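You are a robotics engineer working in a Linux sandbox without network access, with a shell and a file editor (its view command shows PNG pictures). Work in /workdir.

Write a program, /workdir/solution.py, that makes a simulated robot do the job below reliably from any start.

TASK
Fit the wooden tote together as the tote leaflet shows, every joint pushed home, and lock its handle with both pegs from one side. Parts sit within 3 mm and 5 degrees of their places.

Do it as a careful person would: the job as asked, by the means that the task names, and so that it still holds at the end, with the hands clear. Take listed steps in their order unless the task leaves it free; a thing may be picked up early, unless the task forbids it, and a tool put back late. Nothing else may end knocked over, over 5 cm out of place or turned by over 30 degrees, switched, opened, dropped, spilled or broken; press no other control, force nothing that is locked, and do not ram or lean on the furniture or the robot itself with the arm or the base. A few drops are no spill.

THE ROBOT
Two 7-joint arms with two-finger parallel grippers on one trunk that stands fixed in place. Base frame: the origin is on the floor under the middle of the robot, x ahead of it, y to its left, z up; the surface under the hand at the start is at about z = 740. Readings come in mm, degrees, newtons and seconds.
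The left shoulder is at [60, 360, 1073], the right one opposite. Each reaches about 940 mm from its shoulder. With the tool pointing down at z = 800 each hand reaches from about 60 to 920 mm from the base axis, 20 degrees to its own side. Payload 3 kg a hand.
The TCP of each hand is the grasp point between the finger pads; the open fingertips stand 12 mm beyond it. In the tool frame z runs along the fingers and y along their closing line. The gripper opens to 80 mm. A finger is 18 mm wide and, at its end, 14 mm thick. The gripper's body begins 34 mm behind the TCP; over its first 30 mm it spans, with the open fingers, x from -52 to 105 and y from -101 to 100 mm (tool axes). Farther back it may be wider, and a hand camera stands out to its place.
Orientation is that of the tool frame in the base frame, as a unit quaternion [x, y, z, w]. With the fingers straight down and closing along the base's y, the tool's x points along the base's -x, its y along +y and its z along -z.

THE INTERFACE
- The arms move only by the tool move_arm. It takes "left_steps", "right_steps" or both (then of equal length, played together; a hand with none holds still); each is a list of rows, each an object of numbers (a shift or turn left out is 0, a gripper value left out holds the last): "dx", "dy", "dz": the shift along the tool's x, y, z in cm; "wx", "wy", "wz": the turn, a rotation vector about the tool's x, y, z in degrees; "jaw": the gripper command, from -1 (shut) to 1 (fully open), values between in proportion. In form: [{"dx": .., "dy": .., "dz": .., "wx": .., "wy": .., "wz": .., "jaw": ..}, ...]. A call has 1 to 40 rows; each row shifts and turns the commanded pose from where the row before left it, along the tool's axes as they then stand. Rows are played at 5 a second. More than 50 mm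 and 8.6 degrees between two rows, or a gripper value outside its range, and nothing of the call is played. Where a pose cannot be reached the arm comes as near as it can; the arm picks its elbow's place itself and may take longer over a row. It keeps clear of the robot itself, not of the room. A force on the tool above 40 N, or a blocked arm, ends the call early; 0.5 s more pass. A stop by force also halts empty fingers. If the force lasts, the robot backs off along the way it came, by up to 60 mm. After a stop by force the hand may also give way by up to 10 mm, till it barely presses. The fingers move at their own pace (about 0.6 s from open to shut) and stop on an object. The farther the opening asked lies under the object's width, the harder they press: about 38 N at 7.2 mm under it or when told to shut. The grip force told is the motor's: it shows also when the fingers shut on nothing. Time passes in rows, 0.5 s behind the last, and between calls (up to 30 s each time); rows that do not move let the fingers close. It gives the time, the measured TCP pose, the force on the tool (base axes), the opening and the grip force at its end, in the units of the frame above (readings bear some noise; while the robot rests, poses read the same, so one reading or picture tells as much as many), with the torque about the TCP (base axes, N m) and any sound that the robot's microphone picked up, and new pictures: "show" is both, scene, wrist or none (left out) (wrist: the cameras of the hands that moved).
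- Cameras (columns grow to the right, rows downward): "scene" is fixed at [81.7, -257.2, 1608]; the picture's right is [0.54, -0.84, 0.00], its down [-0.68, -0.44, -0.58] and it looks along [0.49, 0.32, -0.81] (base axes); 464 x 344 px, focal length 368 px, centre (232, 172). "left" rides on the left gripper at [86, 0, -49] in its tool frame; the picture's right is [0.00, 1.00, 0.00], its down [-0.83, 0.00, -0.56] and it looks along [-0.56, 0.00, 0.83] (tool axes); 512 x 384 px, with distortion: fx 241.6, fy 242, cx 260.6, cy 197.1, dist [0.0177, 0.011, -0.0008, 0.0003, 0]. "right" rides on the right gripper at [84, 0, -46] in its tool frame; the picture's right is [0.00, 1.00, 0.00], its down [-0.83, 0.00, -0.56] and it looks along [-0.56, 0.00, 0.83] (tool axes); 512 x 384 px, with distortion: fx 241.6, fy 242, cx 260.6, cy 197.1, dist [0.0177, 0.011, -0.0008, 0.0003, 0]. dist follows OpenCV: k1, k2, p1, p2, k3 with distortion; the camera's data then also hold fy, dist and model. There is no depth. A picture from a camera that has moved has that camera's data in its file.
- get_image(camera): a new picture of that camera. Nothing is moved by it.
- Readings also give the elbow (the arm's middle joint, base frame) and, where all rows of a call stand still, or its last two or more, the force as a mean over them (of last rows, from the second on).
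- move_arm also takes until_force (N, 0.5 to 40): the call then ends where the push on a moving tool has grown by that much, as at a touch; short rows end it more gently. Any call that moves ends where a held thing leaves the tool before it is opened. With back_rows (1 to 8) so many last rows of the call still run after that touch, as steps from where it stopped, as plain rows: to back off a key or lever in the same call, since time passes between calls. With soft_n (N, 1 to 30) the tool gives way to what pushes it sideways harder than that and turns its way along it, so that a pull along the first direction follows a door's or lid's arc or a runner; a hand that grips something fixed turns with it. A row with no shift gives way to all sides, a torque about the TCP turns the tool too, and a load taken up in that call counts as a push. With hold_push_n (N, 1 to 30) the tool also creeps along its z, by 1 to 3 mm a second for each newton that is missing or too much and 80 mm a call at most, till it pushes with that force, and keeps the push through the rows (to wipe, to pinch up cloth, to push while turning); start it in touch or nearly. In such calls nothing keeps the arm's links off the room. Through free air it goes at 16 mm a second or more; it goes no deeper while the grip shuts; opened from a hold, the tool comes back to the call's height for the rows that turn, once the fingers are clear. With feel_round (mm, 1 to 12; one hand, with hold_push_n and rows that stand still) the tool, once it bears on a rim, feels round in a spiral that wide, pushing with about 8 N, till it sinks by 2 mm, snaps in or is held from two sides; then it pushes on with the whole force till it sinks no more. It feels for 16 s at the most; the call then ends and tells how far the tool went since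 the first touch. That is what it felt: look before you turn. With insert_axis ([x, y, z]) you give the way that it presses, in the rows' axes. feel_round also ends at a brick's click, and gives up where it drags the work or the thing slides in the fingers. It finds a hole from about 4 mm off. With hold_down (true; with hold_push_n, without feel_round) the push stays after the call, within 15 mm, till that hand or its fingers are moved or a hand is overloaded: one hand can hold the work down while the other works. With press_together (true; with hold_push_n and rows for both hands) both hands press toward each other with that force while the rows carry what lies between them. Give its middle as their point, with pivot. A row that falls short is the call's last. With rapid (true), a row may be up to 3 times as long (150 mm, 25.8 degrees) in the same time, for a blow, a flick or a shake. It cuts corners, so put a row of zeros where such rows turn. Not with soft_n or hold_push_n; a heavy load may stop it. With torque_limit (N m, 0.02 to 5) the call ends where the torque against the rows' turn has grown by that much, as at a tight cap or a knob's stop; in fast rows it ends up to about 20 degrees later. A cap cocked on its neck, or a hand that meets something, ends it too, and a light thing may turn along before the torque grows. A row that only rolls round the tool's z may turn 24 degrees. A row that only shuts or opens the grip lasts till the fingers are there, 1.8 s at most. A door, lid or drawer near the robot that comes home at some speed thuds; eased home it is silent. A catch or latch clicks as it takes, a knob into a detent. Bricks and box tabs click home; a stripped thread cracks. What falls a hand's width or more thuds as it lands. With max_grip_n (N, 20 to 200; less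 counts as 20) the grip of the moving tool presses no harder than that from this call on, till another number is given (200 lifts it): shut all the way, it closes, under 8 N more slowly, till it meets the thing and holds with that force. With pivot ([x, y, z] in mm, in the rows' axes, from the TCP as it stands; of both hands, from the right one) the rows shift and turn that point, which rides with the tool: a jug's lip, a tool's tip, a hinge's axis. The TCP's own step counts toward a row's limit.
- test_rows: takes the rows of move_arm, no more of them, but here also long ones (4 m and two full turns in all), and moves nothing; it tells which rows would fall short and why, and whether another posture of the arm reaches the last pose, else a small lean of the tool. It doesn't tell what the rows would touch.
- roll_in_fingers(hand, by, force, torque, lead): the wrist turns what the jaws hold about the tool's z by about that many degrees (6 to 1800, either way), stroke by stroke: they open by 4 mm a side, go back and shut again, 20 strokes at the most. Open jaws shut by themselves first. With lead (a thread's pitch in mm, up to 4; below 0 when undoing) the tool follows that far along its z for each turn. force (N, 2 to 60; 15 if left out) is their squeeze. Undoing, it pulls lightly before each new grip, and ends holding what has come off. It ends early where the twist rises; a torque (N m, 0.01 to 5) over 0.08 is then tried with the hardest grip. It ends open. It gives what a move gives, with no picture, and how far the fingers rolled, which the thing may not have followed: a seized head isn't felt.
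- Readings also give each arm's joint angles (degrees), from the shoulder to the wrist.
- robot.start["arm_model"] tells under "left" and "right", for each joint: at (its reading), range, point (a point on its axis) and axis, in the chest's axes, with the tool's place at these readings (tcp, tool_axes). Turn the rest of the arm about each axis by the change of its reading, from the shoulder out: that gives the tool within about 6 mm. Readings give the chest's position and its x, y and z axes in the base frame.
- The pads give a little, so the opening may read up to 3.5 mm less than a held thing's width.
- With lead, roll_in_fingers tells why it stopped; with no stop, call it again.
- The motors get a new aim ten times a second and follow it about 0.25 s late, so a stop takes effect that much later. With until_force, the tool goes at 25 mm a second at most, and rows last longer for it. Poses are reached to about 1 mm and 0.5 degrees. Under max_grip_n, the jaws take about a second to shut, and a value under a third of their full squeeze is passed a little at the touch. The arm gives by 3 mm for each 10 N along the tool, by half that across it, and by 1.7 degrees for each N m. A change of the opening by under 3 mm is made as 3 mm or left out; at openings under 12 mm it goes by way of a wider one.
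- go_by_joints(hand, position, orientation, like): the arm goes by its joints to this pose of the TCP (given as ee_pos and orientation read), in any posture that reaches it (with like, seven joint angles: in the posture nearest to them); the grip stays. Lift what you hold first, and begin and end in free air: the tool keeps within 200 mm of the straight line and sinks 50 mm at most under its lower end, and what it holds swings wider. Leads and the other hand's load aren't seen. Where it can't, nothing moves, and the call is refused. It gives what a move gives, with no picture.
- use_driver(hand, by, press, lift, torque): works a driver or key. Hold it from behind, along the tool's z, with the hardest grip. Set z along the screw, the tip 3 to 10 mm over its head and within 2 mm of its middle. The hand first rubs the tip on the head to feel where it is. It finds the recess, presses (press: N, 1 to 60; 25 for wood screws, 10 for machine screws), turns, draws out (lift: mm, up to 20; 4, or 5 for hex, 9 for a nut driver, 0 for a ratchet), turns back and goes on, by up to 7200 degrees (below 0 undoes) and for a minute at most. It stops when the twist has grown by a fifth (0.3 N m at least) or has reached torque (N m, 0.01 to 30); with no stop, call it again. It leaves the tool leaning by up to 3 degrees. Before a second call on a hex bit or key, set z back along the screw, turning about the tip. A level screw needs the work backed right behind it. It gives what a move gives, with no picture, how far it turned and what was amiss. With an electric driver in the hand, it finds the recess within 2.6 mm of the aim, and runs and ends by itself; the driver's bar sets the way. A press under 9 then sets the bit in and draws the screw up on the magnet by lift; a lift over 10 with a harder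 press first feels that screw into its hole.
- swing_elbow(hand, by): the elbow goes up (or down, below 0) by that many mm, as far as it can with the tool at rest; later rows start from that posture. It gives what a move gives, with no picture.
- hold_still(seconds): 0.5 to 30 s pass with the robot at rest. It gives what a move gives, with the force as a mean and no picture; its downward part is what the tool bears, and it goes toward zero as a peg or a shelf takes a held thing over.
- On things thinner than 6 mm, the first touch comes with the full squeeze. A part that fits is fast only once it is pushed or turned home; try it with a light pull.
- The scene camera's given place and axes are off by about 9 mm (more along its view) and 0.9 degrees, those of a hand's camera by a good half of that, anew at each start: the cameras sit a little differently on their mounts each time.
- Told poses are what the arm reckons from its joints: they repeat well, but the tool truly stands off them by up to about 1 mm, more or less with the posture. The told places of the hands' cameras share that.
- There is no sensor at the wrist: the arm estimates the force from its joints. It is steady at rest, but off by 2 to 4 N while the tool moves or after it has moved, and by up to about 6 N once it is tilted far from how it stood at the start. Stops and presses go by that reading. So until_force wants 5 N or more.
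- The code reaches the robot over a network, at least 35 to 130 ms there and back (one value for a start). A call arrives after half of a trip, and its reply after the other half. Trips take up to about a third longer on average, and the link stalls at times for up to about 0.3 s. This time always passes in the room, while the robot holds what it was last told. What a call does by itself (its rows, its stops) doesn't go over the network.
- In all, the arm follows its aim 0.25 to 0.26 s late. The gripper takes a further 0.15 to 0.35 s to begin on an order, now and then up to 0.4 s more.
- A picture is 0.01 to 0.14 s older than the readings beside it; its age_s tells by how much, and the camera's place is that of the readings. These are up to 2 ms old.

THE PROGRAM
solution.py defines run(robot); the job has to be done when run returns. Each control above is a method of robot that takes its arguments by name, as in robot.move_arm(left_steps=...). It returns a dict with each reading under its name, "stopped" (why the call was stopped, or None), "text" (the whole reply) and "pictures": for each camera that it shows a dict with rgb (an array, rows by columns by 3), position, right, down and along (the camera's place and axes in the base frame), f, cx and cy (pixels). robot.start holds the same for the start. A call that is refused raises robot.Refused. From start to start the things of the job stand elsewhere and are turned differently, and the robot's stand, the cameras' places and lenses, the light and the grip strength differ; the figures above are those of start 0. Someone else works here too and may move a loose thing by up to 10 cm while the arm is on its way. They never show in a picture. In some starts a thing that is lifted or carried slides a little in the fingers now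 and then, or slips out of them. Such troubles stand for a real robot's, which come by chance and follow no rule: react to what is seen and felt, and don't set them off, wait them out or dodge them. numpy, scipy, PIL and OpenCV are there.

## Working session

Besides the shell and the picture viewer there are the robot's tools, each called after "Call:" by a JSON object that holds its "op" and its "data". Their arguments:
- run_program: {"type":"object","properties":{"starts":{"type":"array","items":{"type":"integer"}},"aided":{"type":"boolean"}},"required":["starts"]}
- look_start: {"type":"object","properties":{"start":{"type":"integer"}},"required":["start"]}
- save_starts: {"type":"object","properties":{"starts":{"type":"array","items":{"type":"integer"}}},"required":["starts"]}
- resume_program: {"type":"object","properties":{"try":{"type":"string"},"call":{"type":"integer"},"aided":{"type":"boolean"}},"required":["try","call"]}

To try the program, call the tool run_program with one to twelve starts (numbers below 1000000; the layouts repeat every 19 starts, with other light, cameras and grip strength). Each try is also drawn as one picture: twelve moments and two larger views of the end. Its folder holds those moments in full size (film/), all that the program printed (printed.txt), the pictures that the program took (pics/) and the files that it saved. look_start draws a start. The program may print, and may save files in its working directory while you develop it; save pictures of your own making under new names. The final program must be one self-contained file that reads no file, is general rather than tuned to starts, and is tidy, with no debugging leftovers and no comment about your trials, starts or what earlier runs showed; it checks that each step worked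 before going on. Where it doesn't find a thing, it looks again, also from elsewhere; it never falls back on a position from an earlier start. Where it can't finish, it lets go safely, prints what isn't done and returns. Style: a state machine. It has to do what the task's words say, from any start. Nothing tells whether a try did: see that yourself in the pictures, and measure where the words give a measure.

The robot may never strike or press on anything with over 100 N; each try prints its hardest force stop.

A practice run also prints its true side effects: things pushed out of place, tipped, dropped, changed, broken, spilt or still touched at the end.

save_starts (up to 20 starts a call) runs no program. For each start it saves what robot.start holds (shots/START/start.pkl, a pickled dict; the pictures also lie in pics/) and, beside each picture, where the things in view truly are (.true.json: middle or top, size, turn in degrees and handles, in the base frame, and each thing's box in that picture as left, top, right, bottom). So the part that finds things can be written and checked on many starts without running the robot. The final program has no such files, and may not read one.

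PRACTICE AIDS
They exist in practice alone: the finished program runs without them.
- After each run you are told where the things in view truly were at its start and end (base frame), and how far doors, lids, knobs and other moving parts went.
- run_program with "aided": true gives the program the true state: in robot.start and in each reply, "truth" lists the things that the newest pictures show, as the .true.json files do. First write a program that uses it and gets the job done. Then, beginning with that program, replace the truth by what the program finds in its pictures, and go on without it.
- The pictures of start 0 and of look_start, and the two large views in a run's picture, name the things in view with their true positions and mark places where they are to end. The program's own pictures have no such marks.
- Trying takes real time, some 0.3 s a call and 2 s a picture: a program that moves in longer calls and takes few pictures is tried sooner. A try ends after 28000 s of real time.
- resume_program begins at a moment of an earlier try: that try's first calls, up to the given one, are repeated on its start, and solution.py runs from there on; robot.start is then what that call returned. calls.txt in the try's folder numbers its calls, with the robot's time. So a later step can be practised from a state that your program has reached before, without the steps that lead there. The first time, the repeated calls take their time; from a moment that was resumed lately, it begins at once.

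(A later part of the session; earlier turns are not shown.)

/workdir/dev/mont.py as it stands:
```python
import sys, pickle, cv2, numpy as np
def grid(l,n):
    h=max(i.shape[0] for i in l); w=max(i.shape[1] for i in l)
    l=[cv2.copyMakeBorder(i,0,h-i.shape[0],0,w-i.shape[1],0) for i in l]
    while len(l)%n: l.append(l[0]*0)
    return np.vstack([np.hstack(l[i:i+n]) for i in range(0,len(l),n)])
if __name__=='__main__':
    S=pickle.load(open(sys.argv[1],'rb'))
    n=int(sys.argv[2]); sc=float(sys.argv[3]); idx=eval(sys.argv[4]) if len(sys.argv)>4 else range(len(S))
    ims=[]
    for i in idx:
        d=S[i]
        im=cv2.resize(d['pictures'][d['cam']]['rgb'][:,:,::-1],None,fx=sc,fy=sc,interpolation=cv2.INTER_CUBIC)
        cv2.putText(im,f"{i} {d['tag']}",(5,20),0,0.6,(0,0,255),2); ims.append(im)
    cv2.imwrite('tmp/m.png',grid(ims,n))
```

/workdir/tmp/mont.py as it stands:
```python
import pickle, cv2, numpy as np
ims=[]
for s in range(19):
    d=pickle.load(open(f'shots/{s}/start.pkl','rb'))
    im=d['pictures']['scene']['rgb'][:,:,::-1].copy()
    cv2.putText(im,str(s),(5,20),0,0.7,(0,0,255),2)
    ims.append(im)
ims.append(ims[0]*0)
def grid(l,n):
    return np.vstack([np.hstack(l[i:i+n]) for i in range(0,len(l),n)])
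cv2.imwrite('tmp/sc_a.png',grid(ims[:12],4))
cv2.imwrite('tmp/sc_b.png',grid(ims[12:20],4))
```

View /workdir/tmp/m.png

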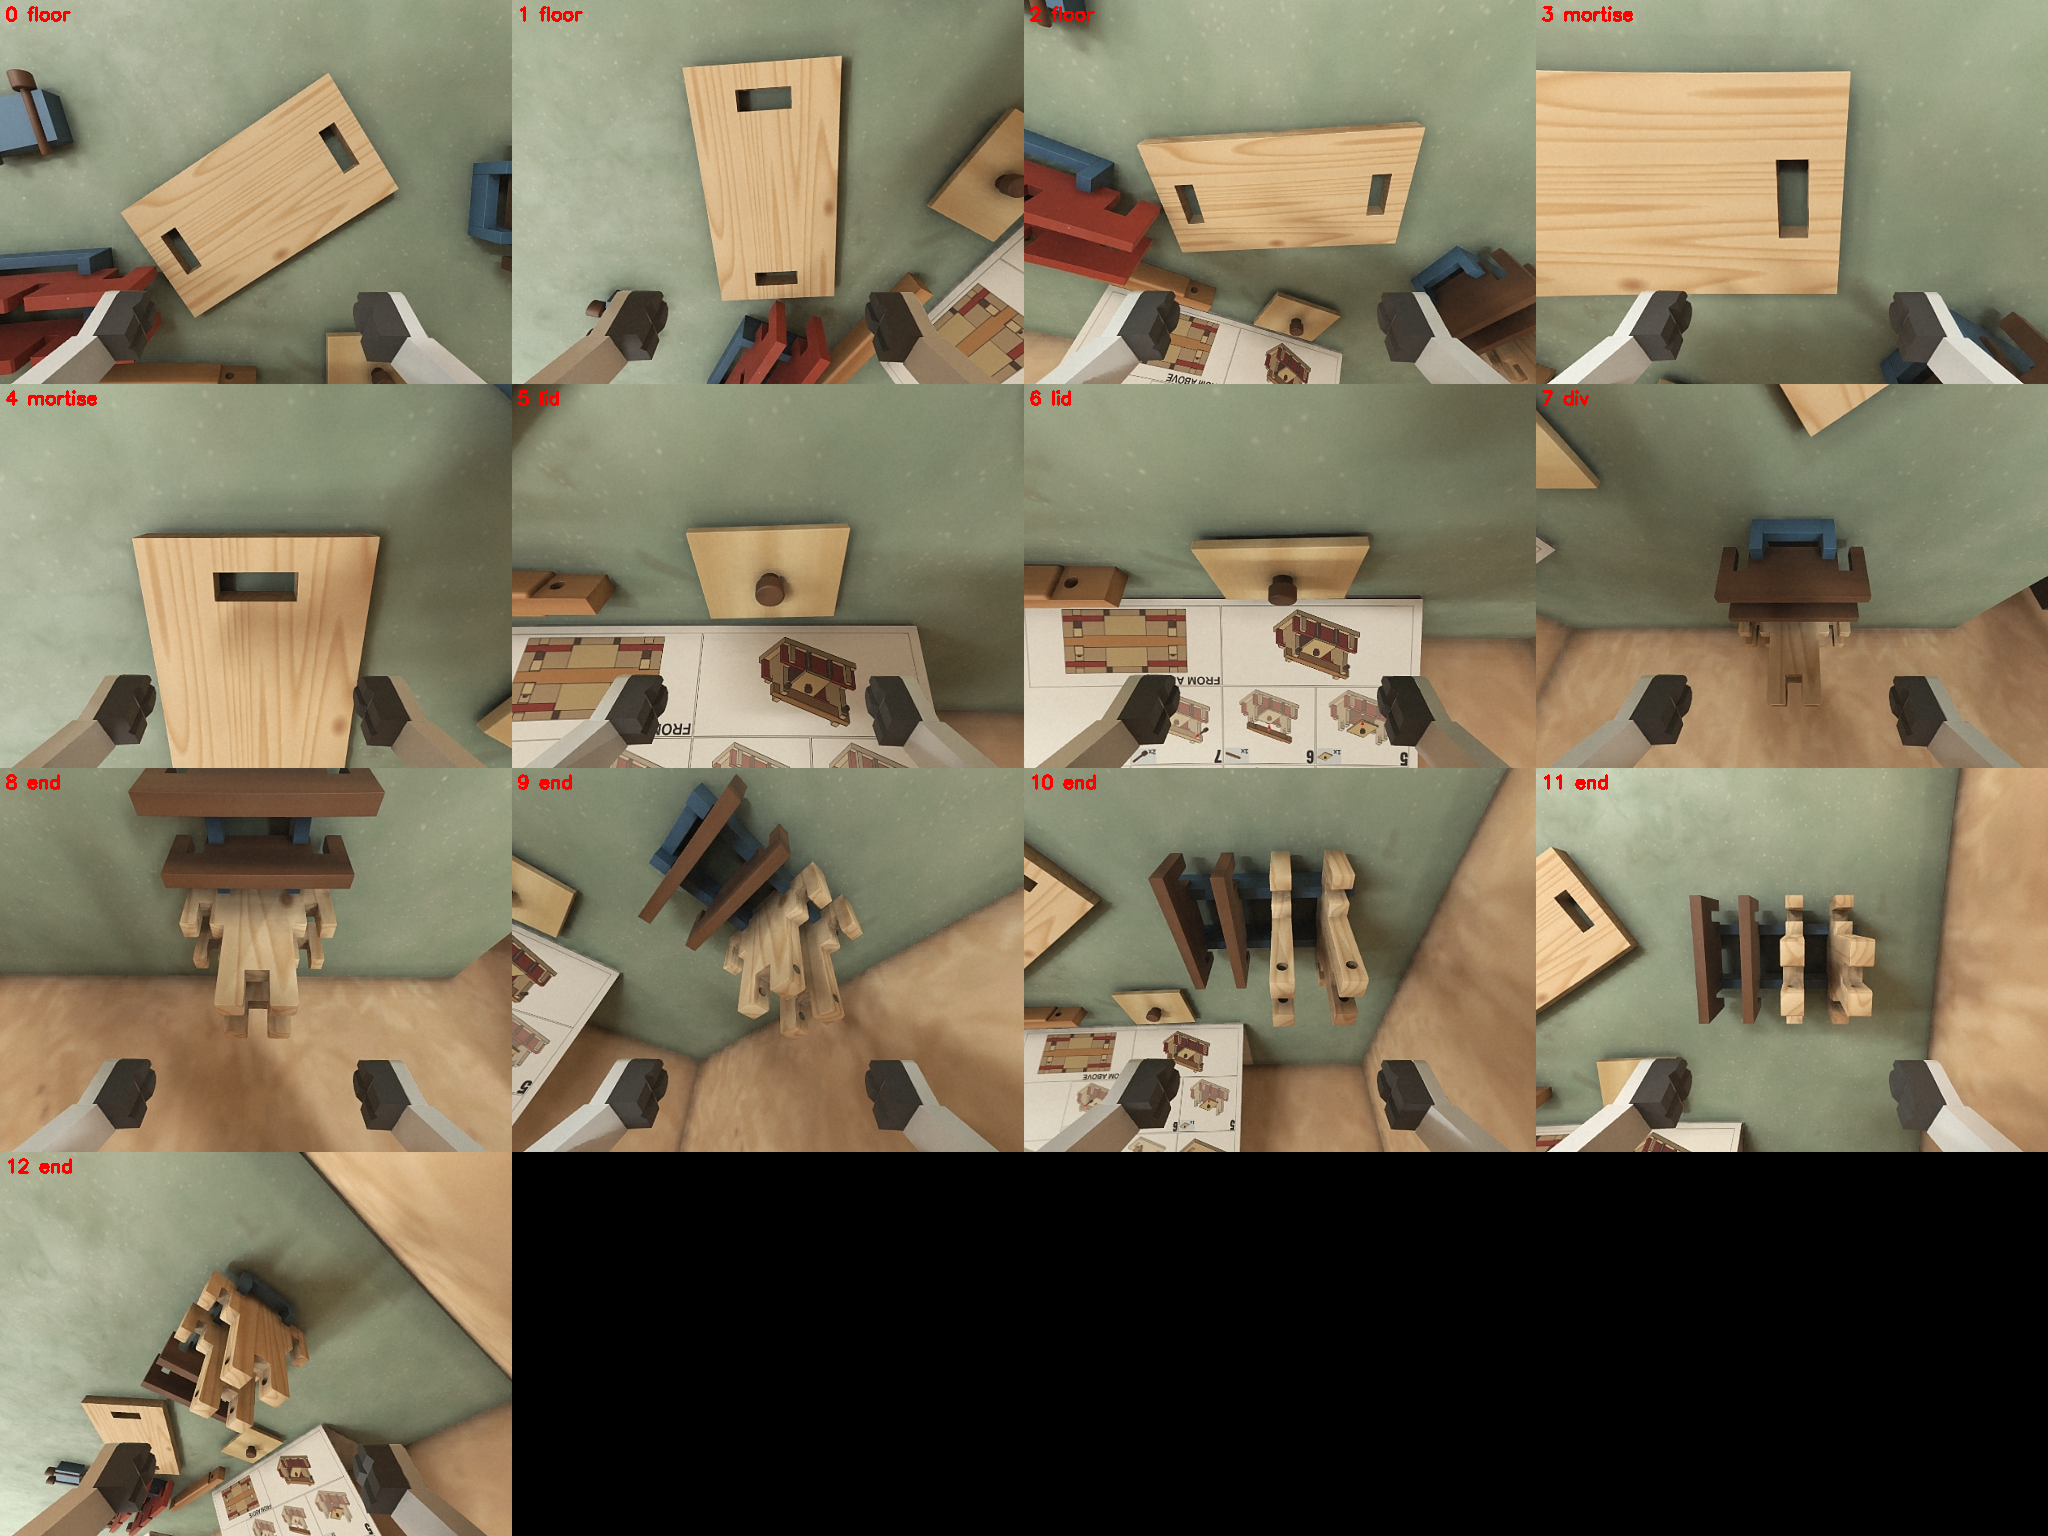

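```bash
cd /workdir; python3 dev/mont.py runs/004_start6/shots.pkl 4 1 "range(13,21)"
```

```text
(no output)
```

View /workdir/tmp/m.png

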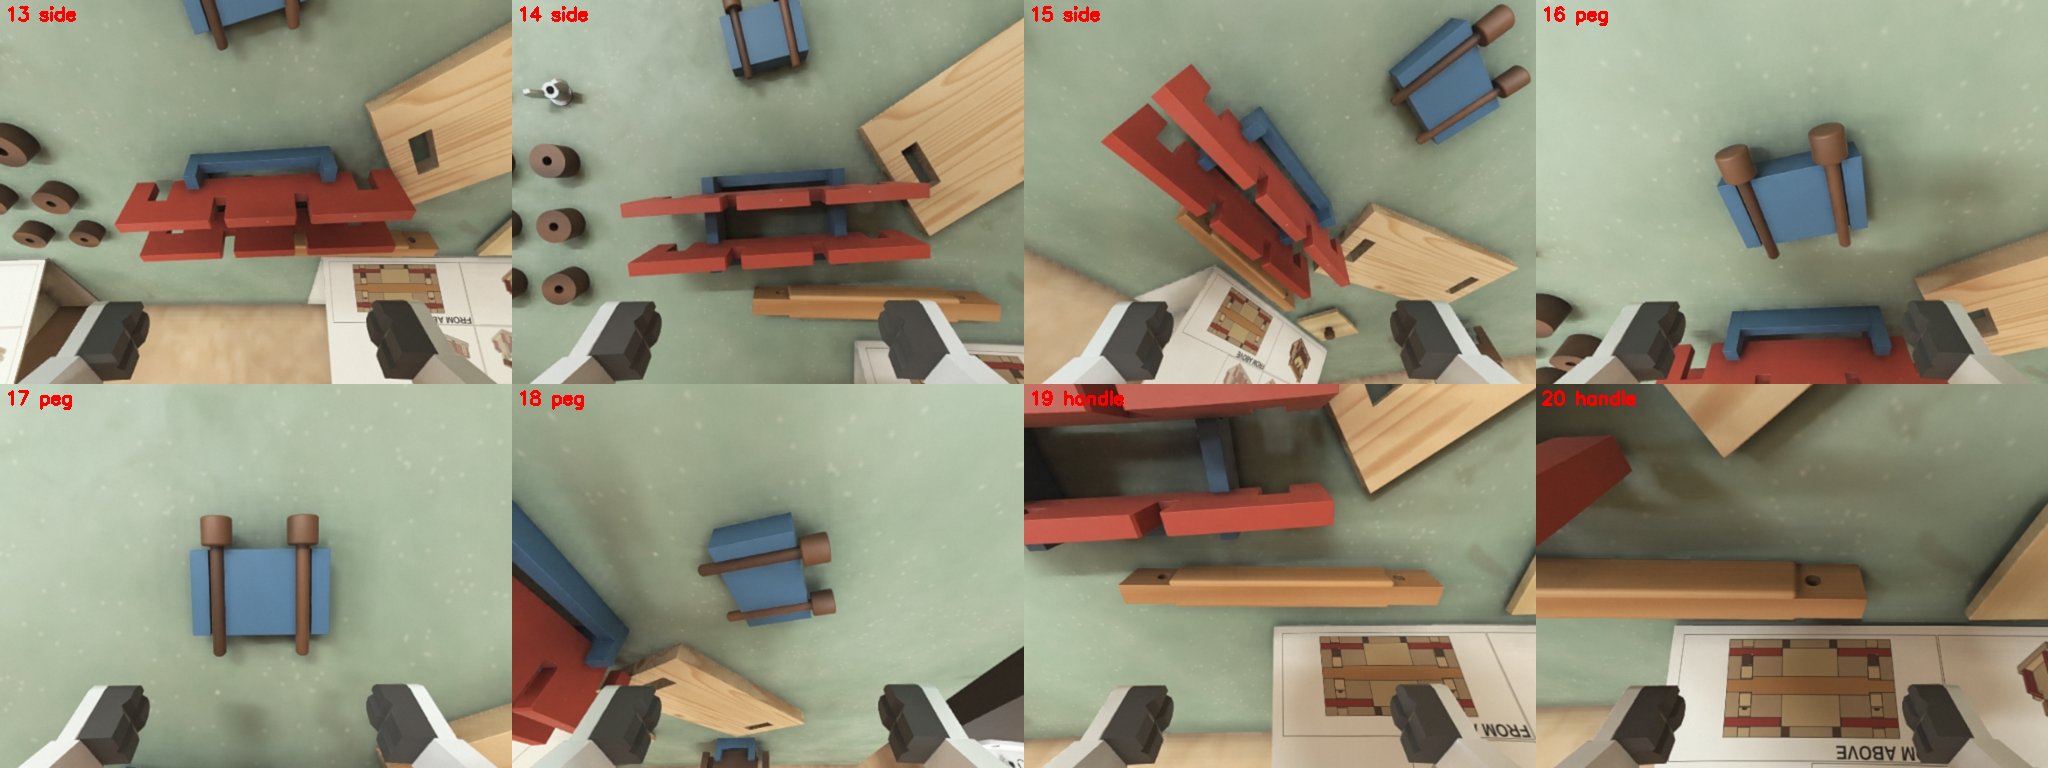

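```bash
cd /workdir; cat > tmp/mount.py <<'E'
import pickle, numpy as np
from scipy.spatial.transform import Rotation as Rot
np.set_printoptions(precision=4,suppress=True,linewidth=200)
for s in range(0,19,2):
    d=pickle.load(open(f'shots/{s}/start.pkl','rb'))
    for h in ['left','right']:
        p=d['pictures'][h]; R=Rot.from_quat(d[h+'_orientation']).as_matrix()
        Rc=np.array([p['right'],p['down'],p['along']]).T
        print(s,h,(R.T@(np.array(p['position'])-d[h+'_ee_pos'])).round(1),(R.T@Rc).T.ravel(),p['f'],p['fy'],p['cx'],p['cy'])
S=pickle.load(open('runs/004_start6/shots.pkl','rb'))
for d in S:
    p=d['pictures'][d['cam']]; t,R=d['tcp']
    Rc=np.array([p['right'],p['down'],p['along']]).T
    print(d['cam'],(R.T@(np.array(p['position'])-t)).round(1),(R.T@Rc).T.ravel(),p['age_s'])
print(p['position'],type(p['position']),p['right'])
E
python3 tmp/mount.py
```

```text
0 left [ 85.6   1.  -49.3] [-0.0006  1.     -0.0008 -0.8265 -0.001  -0.5629 -0.5629  0.0003  0.8265] 241.6 242.0 260.6 197.1
0 right [ 84.4  -0.1 -46.5] [-0.001   1.     -0.0005 -0.8266 -0.0011 -0.5627 -0.5627 -0.0001  0.8266] 241.6 242.0 260.6 197.1
2 left [ 84.7  -0.9 -49.2] [-0.0005  1.     -0.0007 -0.8267 -0.0007 -0.5626 -0.5626  0.0003  0.8267] 241.6 242.0 260.6 197.1
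2 right [ 86.2  -0.1 -49.5] [-0.0001  1.     -0.0006 -0.8274 -0.0005 -0.5617 -0.5617  0.0004  0.8274] 241.6 242.0 260.6 197.1
4 left [ 85.9  -1.  -49.4] [-0.0008  1.     -0.0004 -0.827  -0.0009 -0.5622 -0.5622 -0.0002  0.827 ] 241.6 242.0 260.6 197.1
4 right [ 85.8  -0.1 -49.3] [-0.0002  1.     -0.0013 -0.827  -0.0008 -0.5622 -0.5622  0.001   0.827 ] 241.6 242.0 260.6 197.1
6 left [ 85.8   1.2 -49.3] [ 0.0007  1.     -0.0001 -0.8266  0.0005 -0.5628 -0.5628  0.0004  0.8266] 241.6 242.0 260.6 197.1
6 right [ 85.9  -0.1 -49.5] [ 0.0004  1.      0.0007 -0.8269  0.0008 -0.5624 -0.5624 -0.0003  0.8269] 241.6 242.0 260.6 197.1
8 left [ 86.5  -1.2 -49.1] [ 0.0014  1.      0.0007 -0.828   0.0016 -0.5607 -0.5607  0.0002  0.828 ] 241.6 242.0 260.6 197.1
8 right [ 86.    0.5 -49.6] [ 0.0007  1.      0.0005 -0.8283  0.0008 -0.5603 -0.5603 -0.0001  0.8283] 241.6 242.0 260.6 197.1
10 left [ 87.1  -0.9 -49.1] [ 0.0011  1.     -0.0001 -0.8264  0.0009 -0.5631 -0.5631  0.0008  0.8264] 241.6 242.0 260.6 197.1
10 right [ 86.4  -0.1 -49.2] [ 0.0002  1.      0.0002 -0.8264  0.0003 -0.563  -0.563  -0.0001  0.8264] 241.6 242.0 260.6 197.1
12 left [ 86.7   1.5 -49.1] [-0.0013  1.     -0.0013 -0.8267 -0.0018 -0.5626 -0.5626  0.0004  0.8267] 241.6 242.0 260.6 197.1
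12 right [ 86.1  -0.  -49.5] [-0.0005  1.      0.0001 -0.8264 -0.0005 -0.5631 -0.5631 -0.0003  0.8264] 241.6 242.0 260.6 197.1
14 left [ 84.9  -0.6 -49.4] [ 0.0002  1.      0.0008 -0.8267  0.0007 -0.5627 -0.5627 -0.0006  0.8267] 241.6 242.0 260.6 197.1
14 right [ 86.3  -0.2 -49.3] [ 0.0001  1.      0.0009 -0.8268  0.0006 -0.5624 -0.5624 -0.0006  0.8268] 241.6 242.0 260.6 197.1
16 left [ 85.5  -0.6 -49. ] [-0.0018  1.     -0.0005 -0.8265 -0.0018 -0.5629 -0.5629 -0.0006  0.8265] 241.6 242.0 260.6 197.1
16 right [ 85.9  -0.3 -49.3] [-0.0008  1.     -0.0015 -0.8273 -0.0015 -0.5618 -0.5618  0.0008  0.8273] 241.6 242.0 260.6 197.1
18 left [ 87.1   1.  -49.4] [-0.0015  1.     -0.0003 -0.8263 -0.0015 -0.5633 -0.5633 -0.0005  0.8263] 241.6 242.0 260.6 197.1
18 right [ 86.   -0.1 -49. ] [-0.0006  1.      0.     -0.8259 -0.0005 -0.5638 -0.5638 -0.0002  0.826 ] 241.6 242.0 260.6 197.1
left [ 86.1   1.4 -49.2] [-0.0005  1.      0.0001 -0.8267 -0.0004 -0.5625 -0.5625 -0.0003  0.8267] 0.035
left [ 87.2   0.8 -48.9] [-0.0005  1.0001  0.0006 -0.8262 -0.0001 -0.5634 -0.5635 -0.0008  0.8261] 0.022
left [ 85.1   1.2 -49. ] [ 0.0006  1.      0.0013 -0.8266  0.0012 -0.5629 -0.563  -0.0007  0.8266] 0.03
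left [ 85.1   0.9 -49.4] [ 0.0012  1.0001  0.0007 -0.8265  0.0014 -0.5629 -0.563   0.      0.8265] 0.053
left [ 86.9   1.  -48.6] [-0.0008  1.      0.0008 -0.8259 -0.0002 -0.5638 -0.5638 -0.0011  0.826 ] 0.047
left [ 85.8   1.4 -49.3] [ 0.0012  1.      0.0005 -0.8267  0.0012 -0.5627 -0.5627  0.0003  0.8267] 0.031
left [ 85.8   1.4 -49.5] [-0.0003  1.      0.0001 -0.8268 -0.0001 -0.5625 -0.5624 -0.0002  0.8269] 0.042
left [ 84.6  -0.2 -48.5] [ 0.0005  1.      0.0016 -0.8266  0.0012 -0.5629 -0.5629 -0.001   0.8266] 0.035
left [ 84.8   0.3 -48.7] [-0.0012  1.     -0.0001 -0.8274 -0.001  -0.5617 -0.5616 -0.0007  0.8273] 0.035
left [ 84.8   0.8 -49. ] [ 0.0008  1.0001  0.0017 -0.827   0.0016 -0.5623 -0.5623 -0.0009  0.8269] 0.037
left [ 85.7   1.4 -49.1] [-0.0005  1.      0.0002 -0.8265 -0.0003 -0.563  -0.5629 -0.0005  0.8265] 0.053
left [ 85.9   1.  -49.1] [ 0.0006  1.      0.     -0.8271  0.0006 -0.562  -0.562   0.0003  0.8271] 0.023
left [ 87.1   0.8 -49.2] [ 0.0002  1.     -0.0004 -0.8262 -0.0001 -0.5635 -0.5635  0.0005  0.826 ] 0.046
right [ 85.7  -0.2 -49.3] [ 0.0006  1.     -0.     -0.8269  0.0005 -0.5623 -0.5624  0.0004  0.8269] 0.036
right [ 86.2  -0.1 -49.6] [-0.0001  1.      0.0008 -0.8273  0.0003 -0.5618 -0.5618 -0.0008  0.8273] 0.052
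right [ 85.8  -0.4 -49.4] [ 0.0006  1.     -0.0004 -0.8271  0.0003 -0.5622 -0.5622  0.0006  0.827 ] 0.048
right [ 86.    0.1 -49.4] [-0.0011  1.      0.0007 -0.8261 -0.0006 -0.5635 -0.5635 -0.0014  0.8261] 0.026
right [ 85.9  -0.2 -49.1] [ 0.0012  1.      0.     -0.8275  0.001  -0.5615 -0.5615  0.0007  0.8275] 0.05
right [ 85.9  -0.  -49. ] [-0.0002  1.     -0.0003 -0.8263 -0.0003 -0.5632 -0.5632  0.0001  0.8263] 0.051
right [ 86.    0.3 -49.6] [-0.0015  1.      0.0004 -0.8275 -0.001  -0.5614 -0.5614 -0.0011  0.8276] 0.039
right [ 86.   -0.2 -49.6] [-0.0013  1.     -0.0001 -0.8261 -0.0012 -0.5635 -0.5635 -0.0006  0.8261] 0.026
[674.1  -0.4 871.1] <class 'numpy.ndarray'> [ 0.0016  1.     -0.0036]
```

```bash
cd /workdir; cat > dev/v0.py <<'E'
"""dev: measuring tools"""
import numpy as np, cv2, pickle
from scipy.spatial.transform import Rotation as Rot
from scipy.optimize import least_squares
np.set_printoptions(precision=2,suppress=True,linewidth=200)
A=np.radians(34.23)
M0=np.array([[0,1,0],[-np.cos(A),0,-np.sin(A)],[-np.sin(A),0,np.cos(A)]]).T
def rv(v): return Rot.from_rotvec(v).as_matrix()
def ortho(R):
    u,_,vt=np.linalg.svd(R); return u@vt
class View:
    def __init__(s,d):
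        p=d['pictures'][d['cam']]; s.p=p; s.hand=d['cam']; s.rgb=p['rgb']
        s.Rc=ortho(np.array([p['right'],p['down'],p['along']]).T)
        s.Rt=s.Rc@M0.T; s.pt=np.array(d['tcp'][0]); s.Rq=d['tcp'][1]
        s.img=cv2.GaussianBlur(np.sqrt(s.rgb.astype(np.float32)+4)*16,(0,0),0.6)
        s.mode=0
    def cam(s,c):
        Rt=s.Rq if s.mode==1 else s.Rt
        R=Rt@M0@rv(c[3:6]*1e-3)
        if s.mode==2: return R, np.array(s.p['position'])+Rt@c[:3]
        return R, s.pt+Rt@(np.array([86,0,-49.3])+c[:3])
    def proj(s,X,c):
        R,t=s.cam(c); q=(X-t)@R; z=np.maximum(q[:,2],1e-3); x=q[:,0]/z; y=q[:,1]/z
        k1,k2,p1,p2,k3=s.p['dist']; fs=1; dcx=dcy=0
        if len(c)>6: fs=1+c[6]*1e-3; dcx=c[7]; dcy=c[8]; k1=k1+c[9]*1e-3; k2=k2+c[10]*1e-3
        r2=x*x+y*y; g=1+k1*r2+k2*r2*r2+k3*r2**3
        return np.stack([fs*s.p['f']*(x*g+2*p1*x*y+p2*(r2+2*x*x))+s.p['cx']+dcx, fs*s.p['fy']*(y*g+p1*(r2+2*y*y)+2*p2*x*y)+s.p['cy']+dcy],1)
def rect(v,c,o,ex,ey,w,h,k=6):
    a,b=np.meshgrid(np.arange(-w*k,w*k+1)/k,np.arange(h[1]*k,h[0]*k-1,-1)/k)
    X=np.array(o)+a.reshape(-1,1)*np.array(ex)+b.reshape(-1,1)*np.array(ey)
    uv=v.proj(X,c).reshape(*a.shape,2).astype(np.float32)
    im=cv2.remap(v.rgb[:,:,::-1].copy(),uv[...,0],uv[...,1],cv2.INTER_CUBIC)
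    return im
def ticks(im,w,h,k,gain=1.0):
    im=np.clip(im.astype(float)*gain,0,255).astype(np.uint8); ov=im.copy()
    for x in range(-(w//10)*10,w+1,10):
        cv2.line(ov,(int((x+w)*k),0),(int((x+w)*k),im.shape[0]),(255,255,0),1)
    for y in range(-(-h[0]//10)*10,h[1]+1,10):
        cv2.line(ov,(0,int((h[1]-y)*k)),(im.shape[1],int((h[1]-y)*k)),(255,255,0),1)
    im=cv2.addWeighted(im,0.7,ov,0.3,0)
    for x in range(-(w//10)*10,w+1,10): cv2.putText(im,str(x),(int((x+w)*k)+2,12),0,0.4,(0,0,255),1)
    for y in range(-(-h[0]//10)*10,h[1]+1,10): cv2.putText(im,str(y),(2,int((h[1]-y)*k)-2),0,0.4,(0,0,255),1)
    return im
def search(v,uv,n,R):
    t=np.stack([-n[:,1],n[:,0]],1); ss=np.arange(-R-1,R+1.01,0.5)
    prof=0
    for o in(-1.5,0,1.5):
        P=(uv[:,None]+ss[None,:,None]*n[:,None]+o*t[:,None]).astype(np.float32)
        prof=prof+cv2.remap(v.img,P[...,0],P[...,1],cv2.INTER_LINEAR,borderMode=cv2.BORDER_REPLICATE)/3
    g=np.linalg.norm(prof[:,2:]-prof[:,:-2],axis=2); s=ss[1:-1]
    pk=(g[:,1:-1]>=g[:,2:])&(g[:,1:-1]>g[:,:-2])
    sc=g[:,1:-1]*pk*np.exp(-0.5*(s[1:-1]/(0.8*R))**2)
    i=sc.argmax(1)+1; k=np.arange(len(uv))
    a,b,c=g[k,i-1],g[k,i],g[k,i+1]
    off=s[i]+0.5*np.clip(0.5*(a-c)/np.minimum(a-2*b+c,-1e-6),-1,1)
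    return off, b*(sc.max(1)>0)
E
cat > tmp/cal0.py <<'E'
import sys; sys.path.insert(0,'dev')
from v0 import *
S=pickle.load(open('runs/004_start6/shots.pkl','rb'))
V=[View(d) for d in S]
def floorpts(d):
    L,W,mu,ml,mw=d; P=[];T=[]
    def seg(a,b,n):
        a=np.array(a,float);b=np.array(b,float)
        for t in np.linspace(0.06,0.94,n): P.append(a+(b-a)*t); T.append((b-a)/np.linalg.norm(b-a))
    for s in(-1,1):
        seg((-L,s*W,0),(L,s*W,0),40); seg((s*L,-W,0),(s*L,W,0),25)
        for q in(-1,1):
            seg((s*mu+q*mw,-ml,0),(s*mu+q*mw,ml,0),12); seg((s*mu-mw,q*ml,0),(s*mu+mw,q*ml,0),5)
    return np.array(P),np.array(T)
def run(idx,mode,intr,verbose=False):
    for v in V: v.mode=mode
    x=np.r_[584,42,123,100,25,9.5,np.zeros(11 if intr else 6)]
    def world(x):
        P,T=floorpts([130,70,*x[3:6]]); R=rv([0,0,np.radians(x[2])])
        return P@R.T+[x[0],x[1],758],T@R.T
    for R in[14,10,6,4,3,2,2]:
        obs=[]; P,T=world(x)
        for i in idx:
            v=V[i]; uv=v.proj(P,x[6:]); t=v.proj(P+T*.5,x[6:])-uv; t/=np.linalg.norm(t,axis=1)[:,None]; n=np.stack([-t[:,1],t[:,0]],1)
            off,g=search(v,uv,n,R)
            ok=(g>5)&(uv[:,0]>5)&(uv[:,0]<507)&(uv[:,1]>5)&((uv[:,1]<285)|((abs(uv[:,0]-256)<85)&(uv[:,1]<378)))
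            obs.append((v,ok,(uv+off[:,None]*n)[ok],n[ok]))
        def f(x):
            P,_=world(x)
            return np.concatenate([((v.proj(P[ok],x[6:])-q)*n).sum(1) for v,ok,q,n in obs]+[x[6:9]/20,x[9:12]/40])
        r=least_squares(f,x,loss='cauchy',f_scale=max(0.4,R/6)); x=r.x
    res=r.fun
    print(mode,intr,x,'mad',np.median(abs(res)).round(3))
    if verbose:
        ims=[]
        for v,ok,q,n in obs:
            im=cv2.resize(v.rgb[:,:,::-1],None,fx=2,fy=2,interpolation=cv2.INTER_CUBIC); uv=v.proj(world(x)[0][ok],x[6:]); e=((q-uv)*n).sum(1)
            for a,b in zip(uv,uv+n*e[:,None]*15): cv2.line(im,tuple((a*2+.5).astype(int)),tuple((b*2+.5).astype(int)),(0,0,255),1); cv2.circle(im,tuple((a*2+.5).astype(int)),1,(255,0,0),-1)
            ims.append(im)
        from mont import grid
        cv2.imwrite('tmp/m.png',grid(ims[:4],2))
    return x
for mode in(0,1,2):
    for intr in(0,1): run([0,1,2,3,4],mode,intr)
run([0,1,3,4,2],0,0,True)
E
python3 tmp/cal0.py
```

```text
0 0 [583.72  41.68 123.49 100.02  25.38   9.44   1.27   3.02   4.43   1.06  -3.76  -1.84] mad 0.105
0 1 [583.76  41.7  123.54 100.03  25.37   9.44   1.23   2.9    4.57   1.89  -5.22  -2.58  -0.86  -0.56  -0.29   1.84  -0.83] mad 0.101
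1 0 [583.78  41.77 123.55 100.02  25.37   9.44   1.27   2.97   4.48   0.43  -3.78  -3.33] mad 0.148
1 1 [583.86  41.83 123.63 100.04  25.37   9.44   1.23   2.79   4.73   2.05  -6.25  -4.47  -1.8   -0.92  -0.54   4.28  -0.13] mad 0.136
2 0 [583.77  42.97 123.43 100.03  25.37   9.44   1.48   3.21   4.44   0.06  -4.7   -1.09] mad 0.083
2 1 [583.82  42.98 123.47 100.03  25.37   9.44   1.53   3.02   4.3   -0.33  -6.69  -1.7    0.27  -0.76   0.13   2.11  -0.37] mad 0.089
0 0 [583.72  41.68 123.49 100.02  25.38   9.44   1.27   3.02   4.43   1.07  -3.76  -1.84] mad 0.106
```

View /workdir/tmp/m.png

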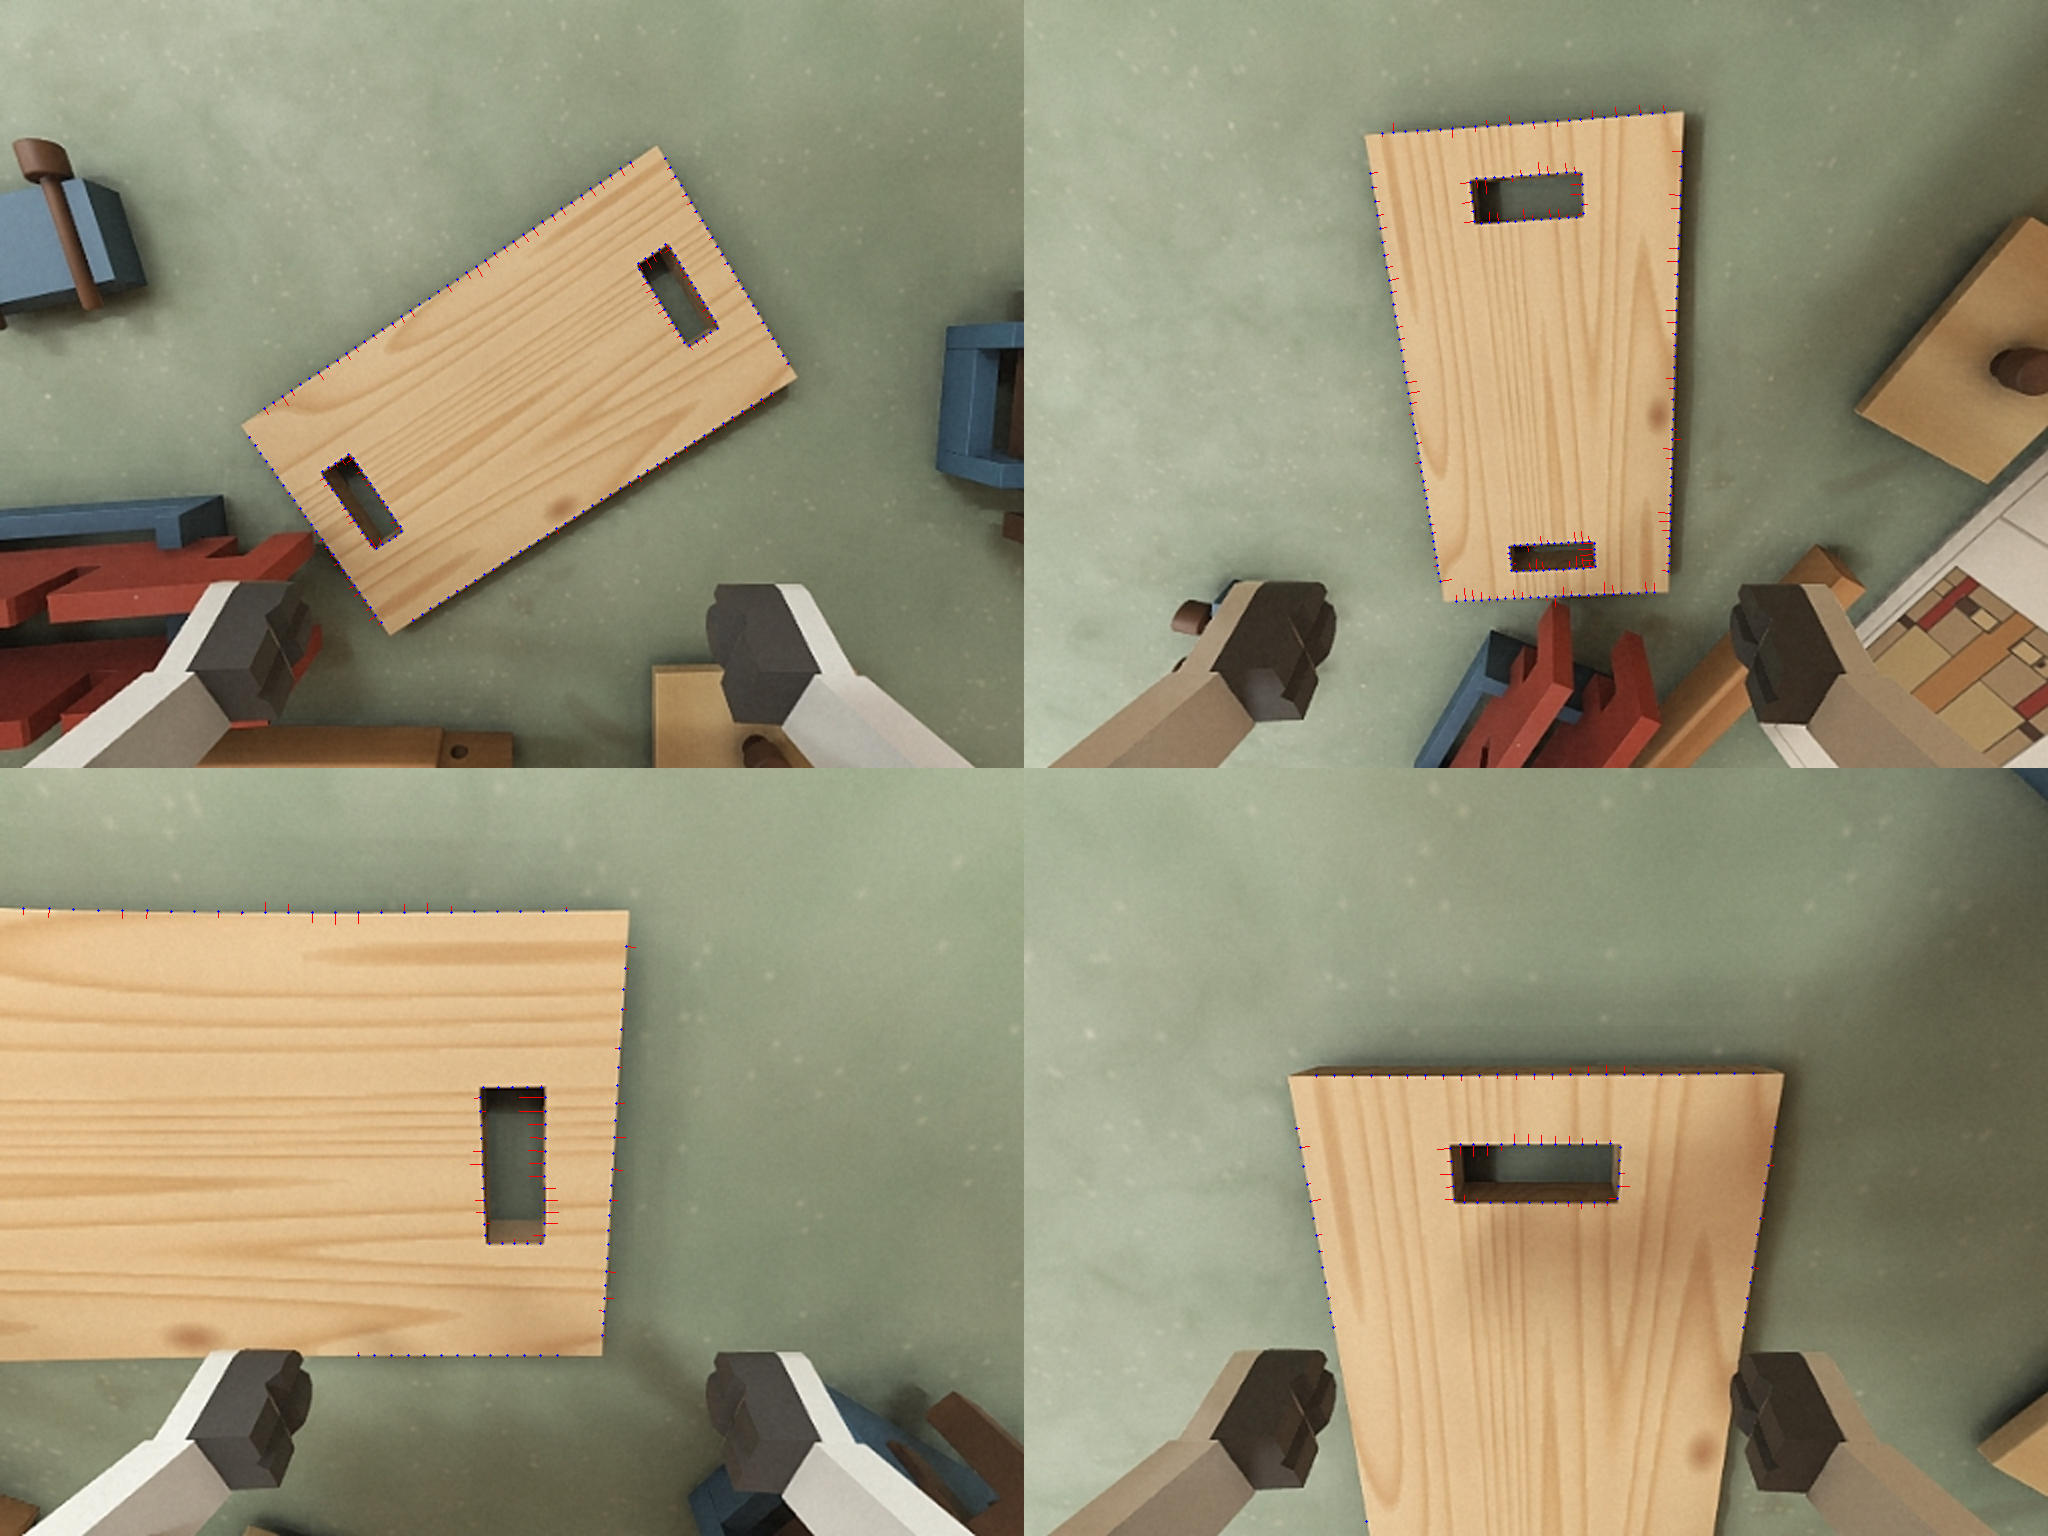

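```bash
cd /workdir; cat > tmp/r1.py <<'E'
import sys; sys.path.insert(0,'dev')
from v0 import *
from mont import grid
S=pickle.load(open('runs/004_start6/shots.pkl','rb'))
V=[View(d) for d in S]
c=np.array([1.27,3.02,4.43,1.06,-3.76,-1.84])
k=6
ims=[]
ims.append(ticks(rect(V[8],c,(582,394,758),(1,0,0),(0,0,1),80,(0,145),k),80,(0,145),k,1.4))
ims.append(ticks(rect(V[12],c,(582,464,758),(1,0,0),(0,0,1),80,(-20,145),k),80,(-20,145),k,1.4))
ims.append(ticks(rect(V[7],c,(583,295,760),(1,0,0),(0,0,1),80,(-22,65),k),80,(-22,65),k,2.2))
ims.append(ticks(rect(V[6],c,(735,176,740),(0,1,0),(0,0,1),80,(-10,65),k),80,(-10,65),k,1.2))
cv2.imwrite('tmp/m.png',np.vstack([grid(ims[:2],2),grid(ims[2:],2)]))
E
python3 tmp/r1.py
```

```text
(no output)
```

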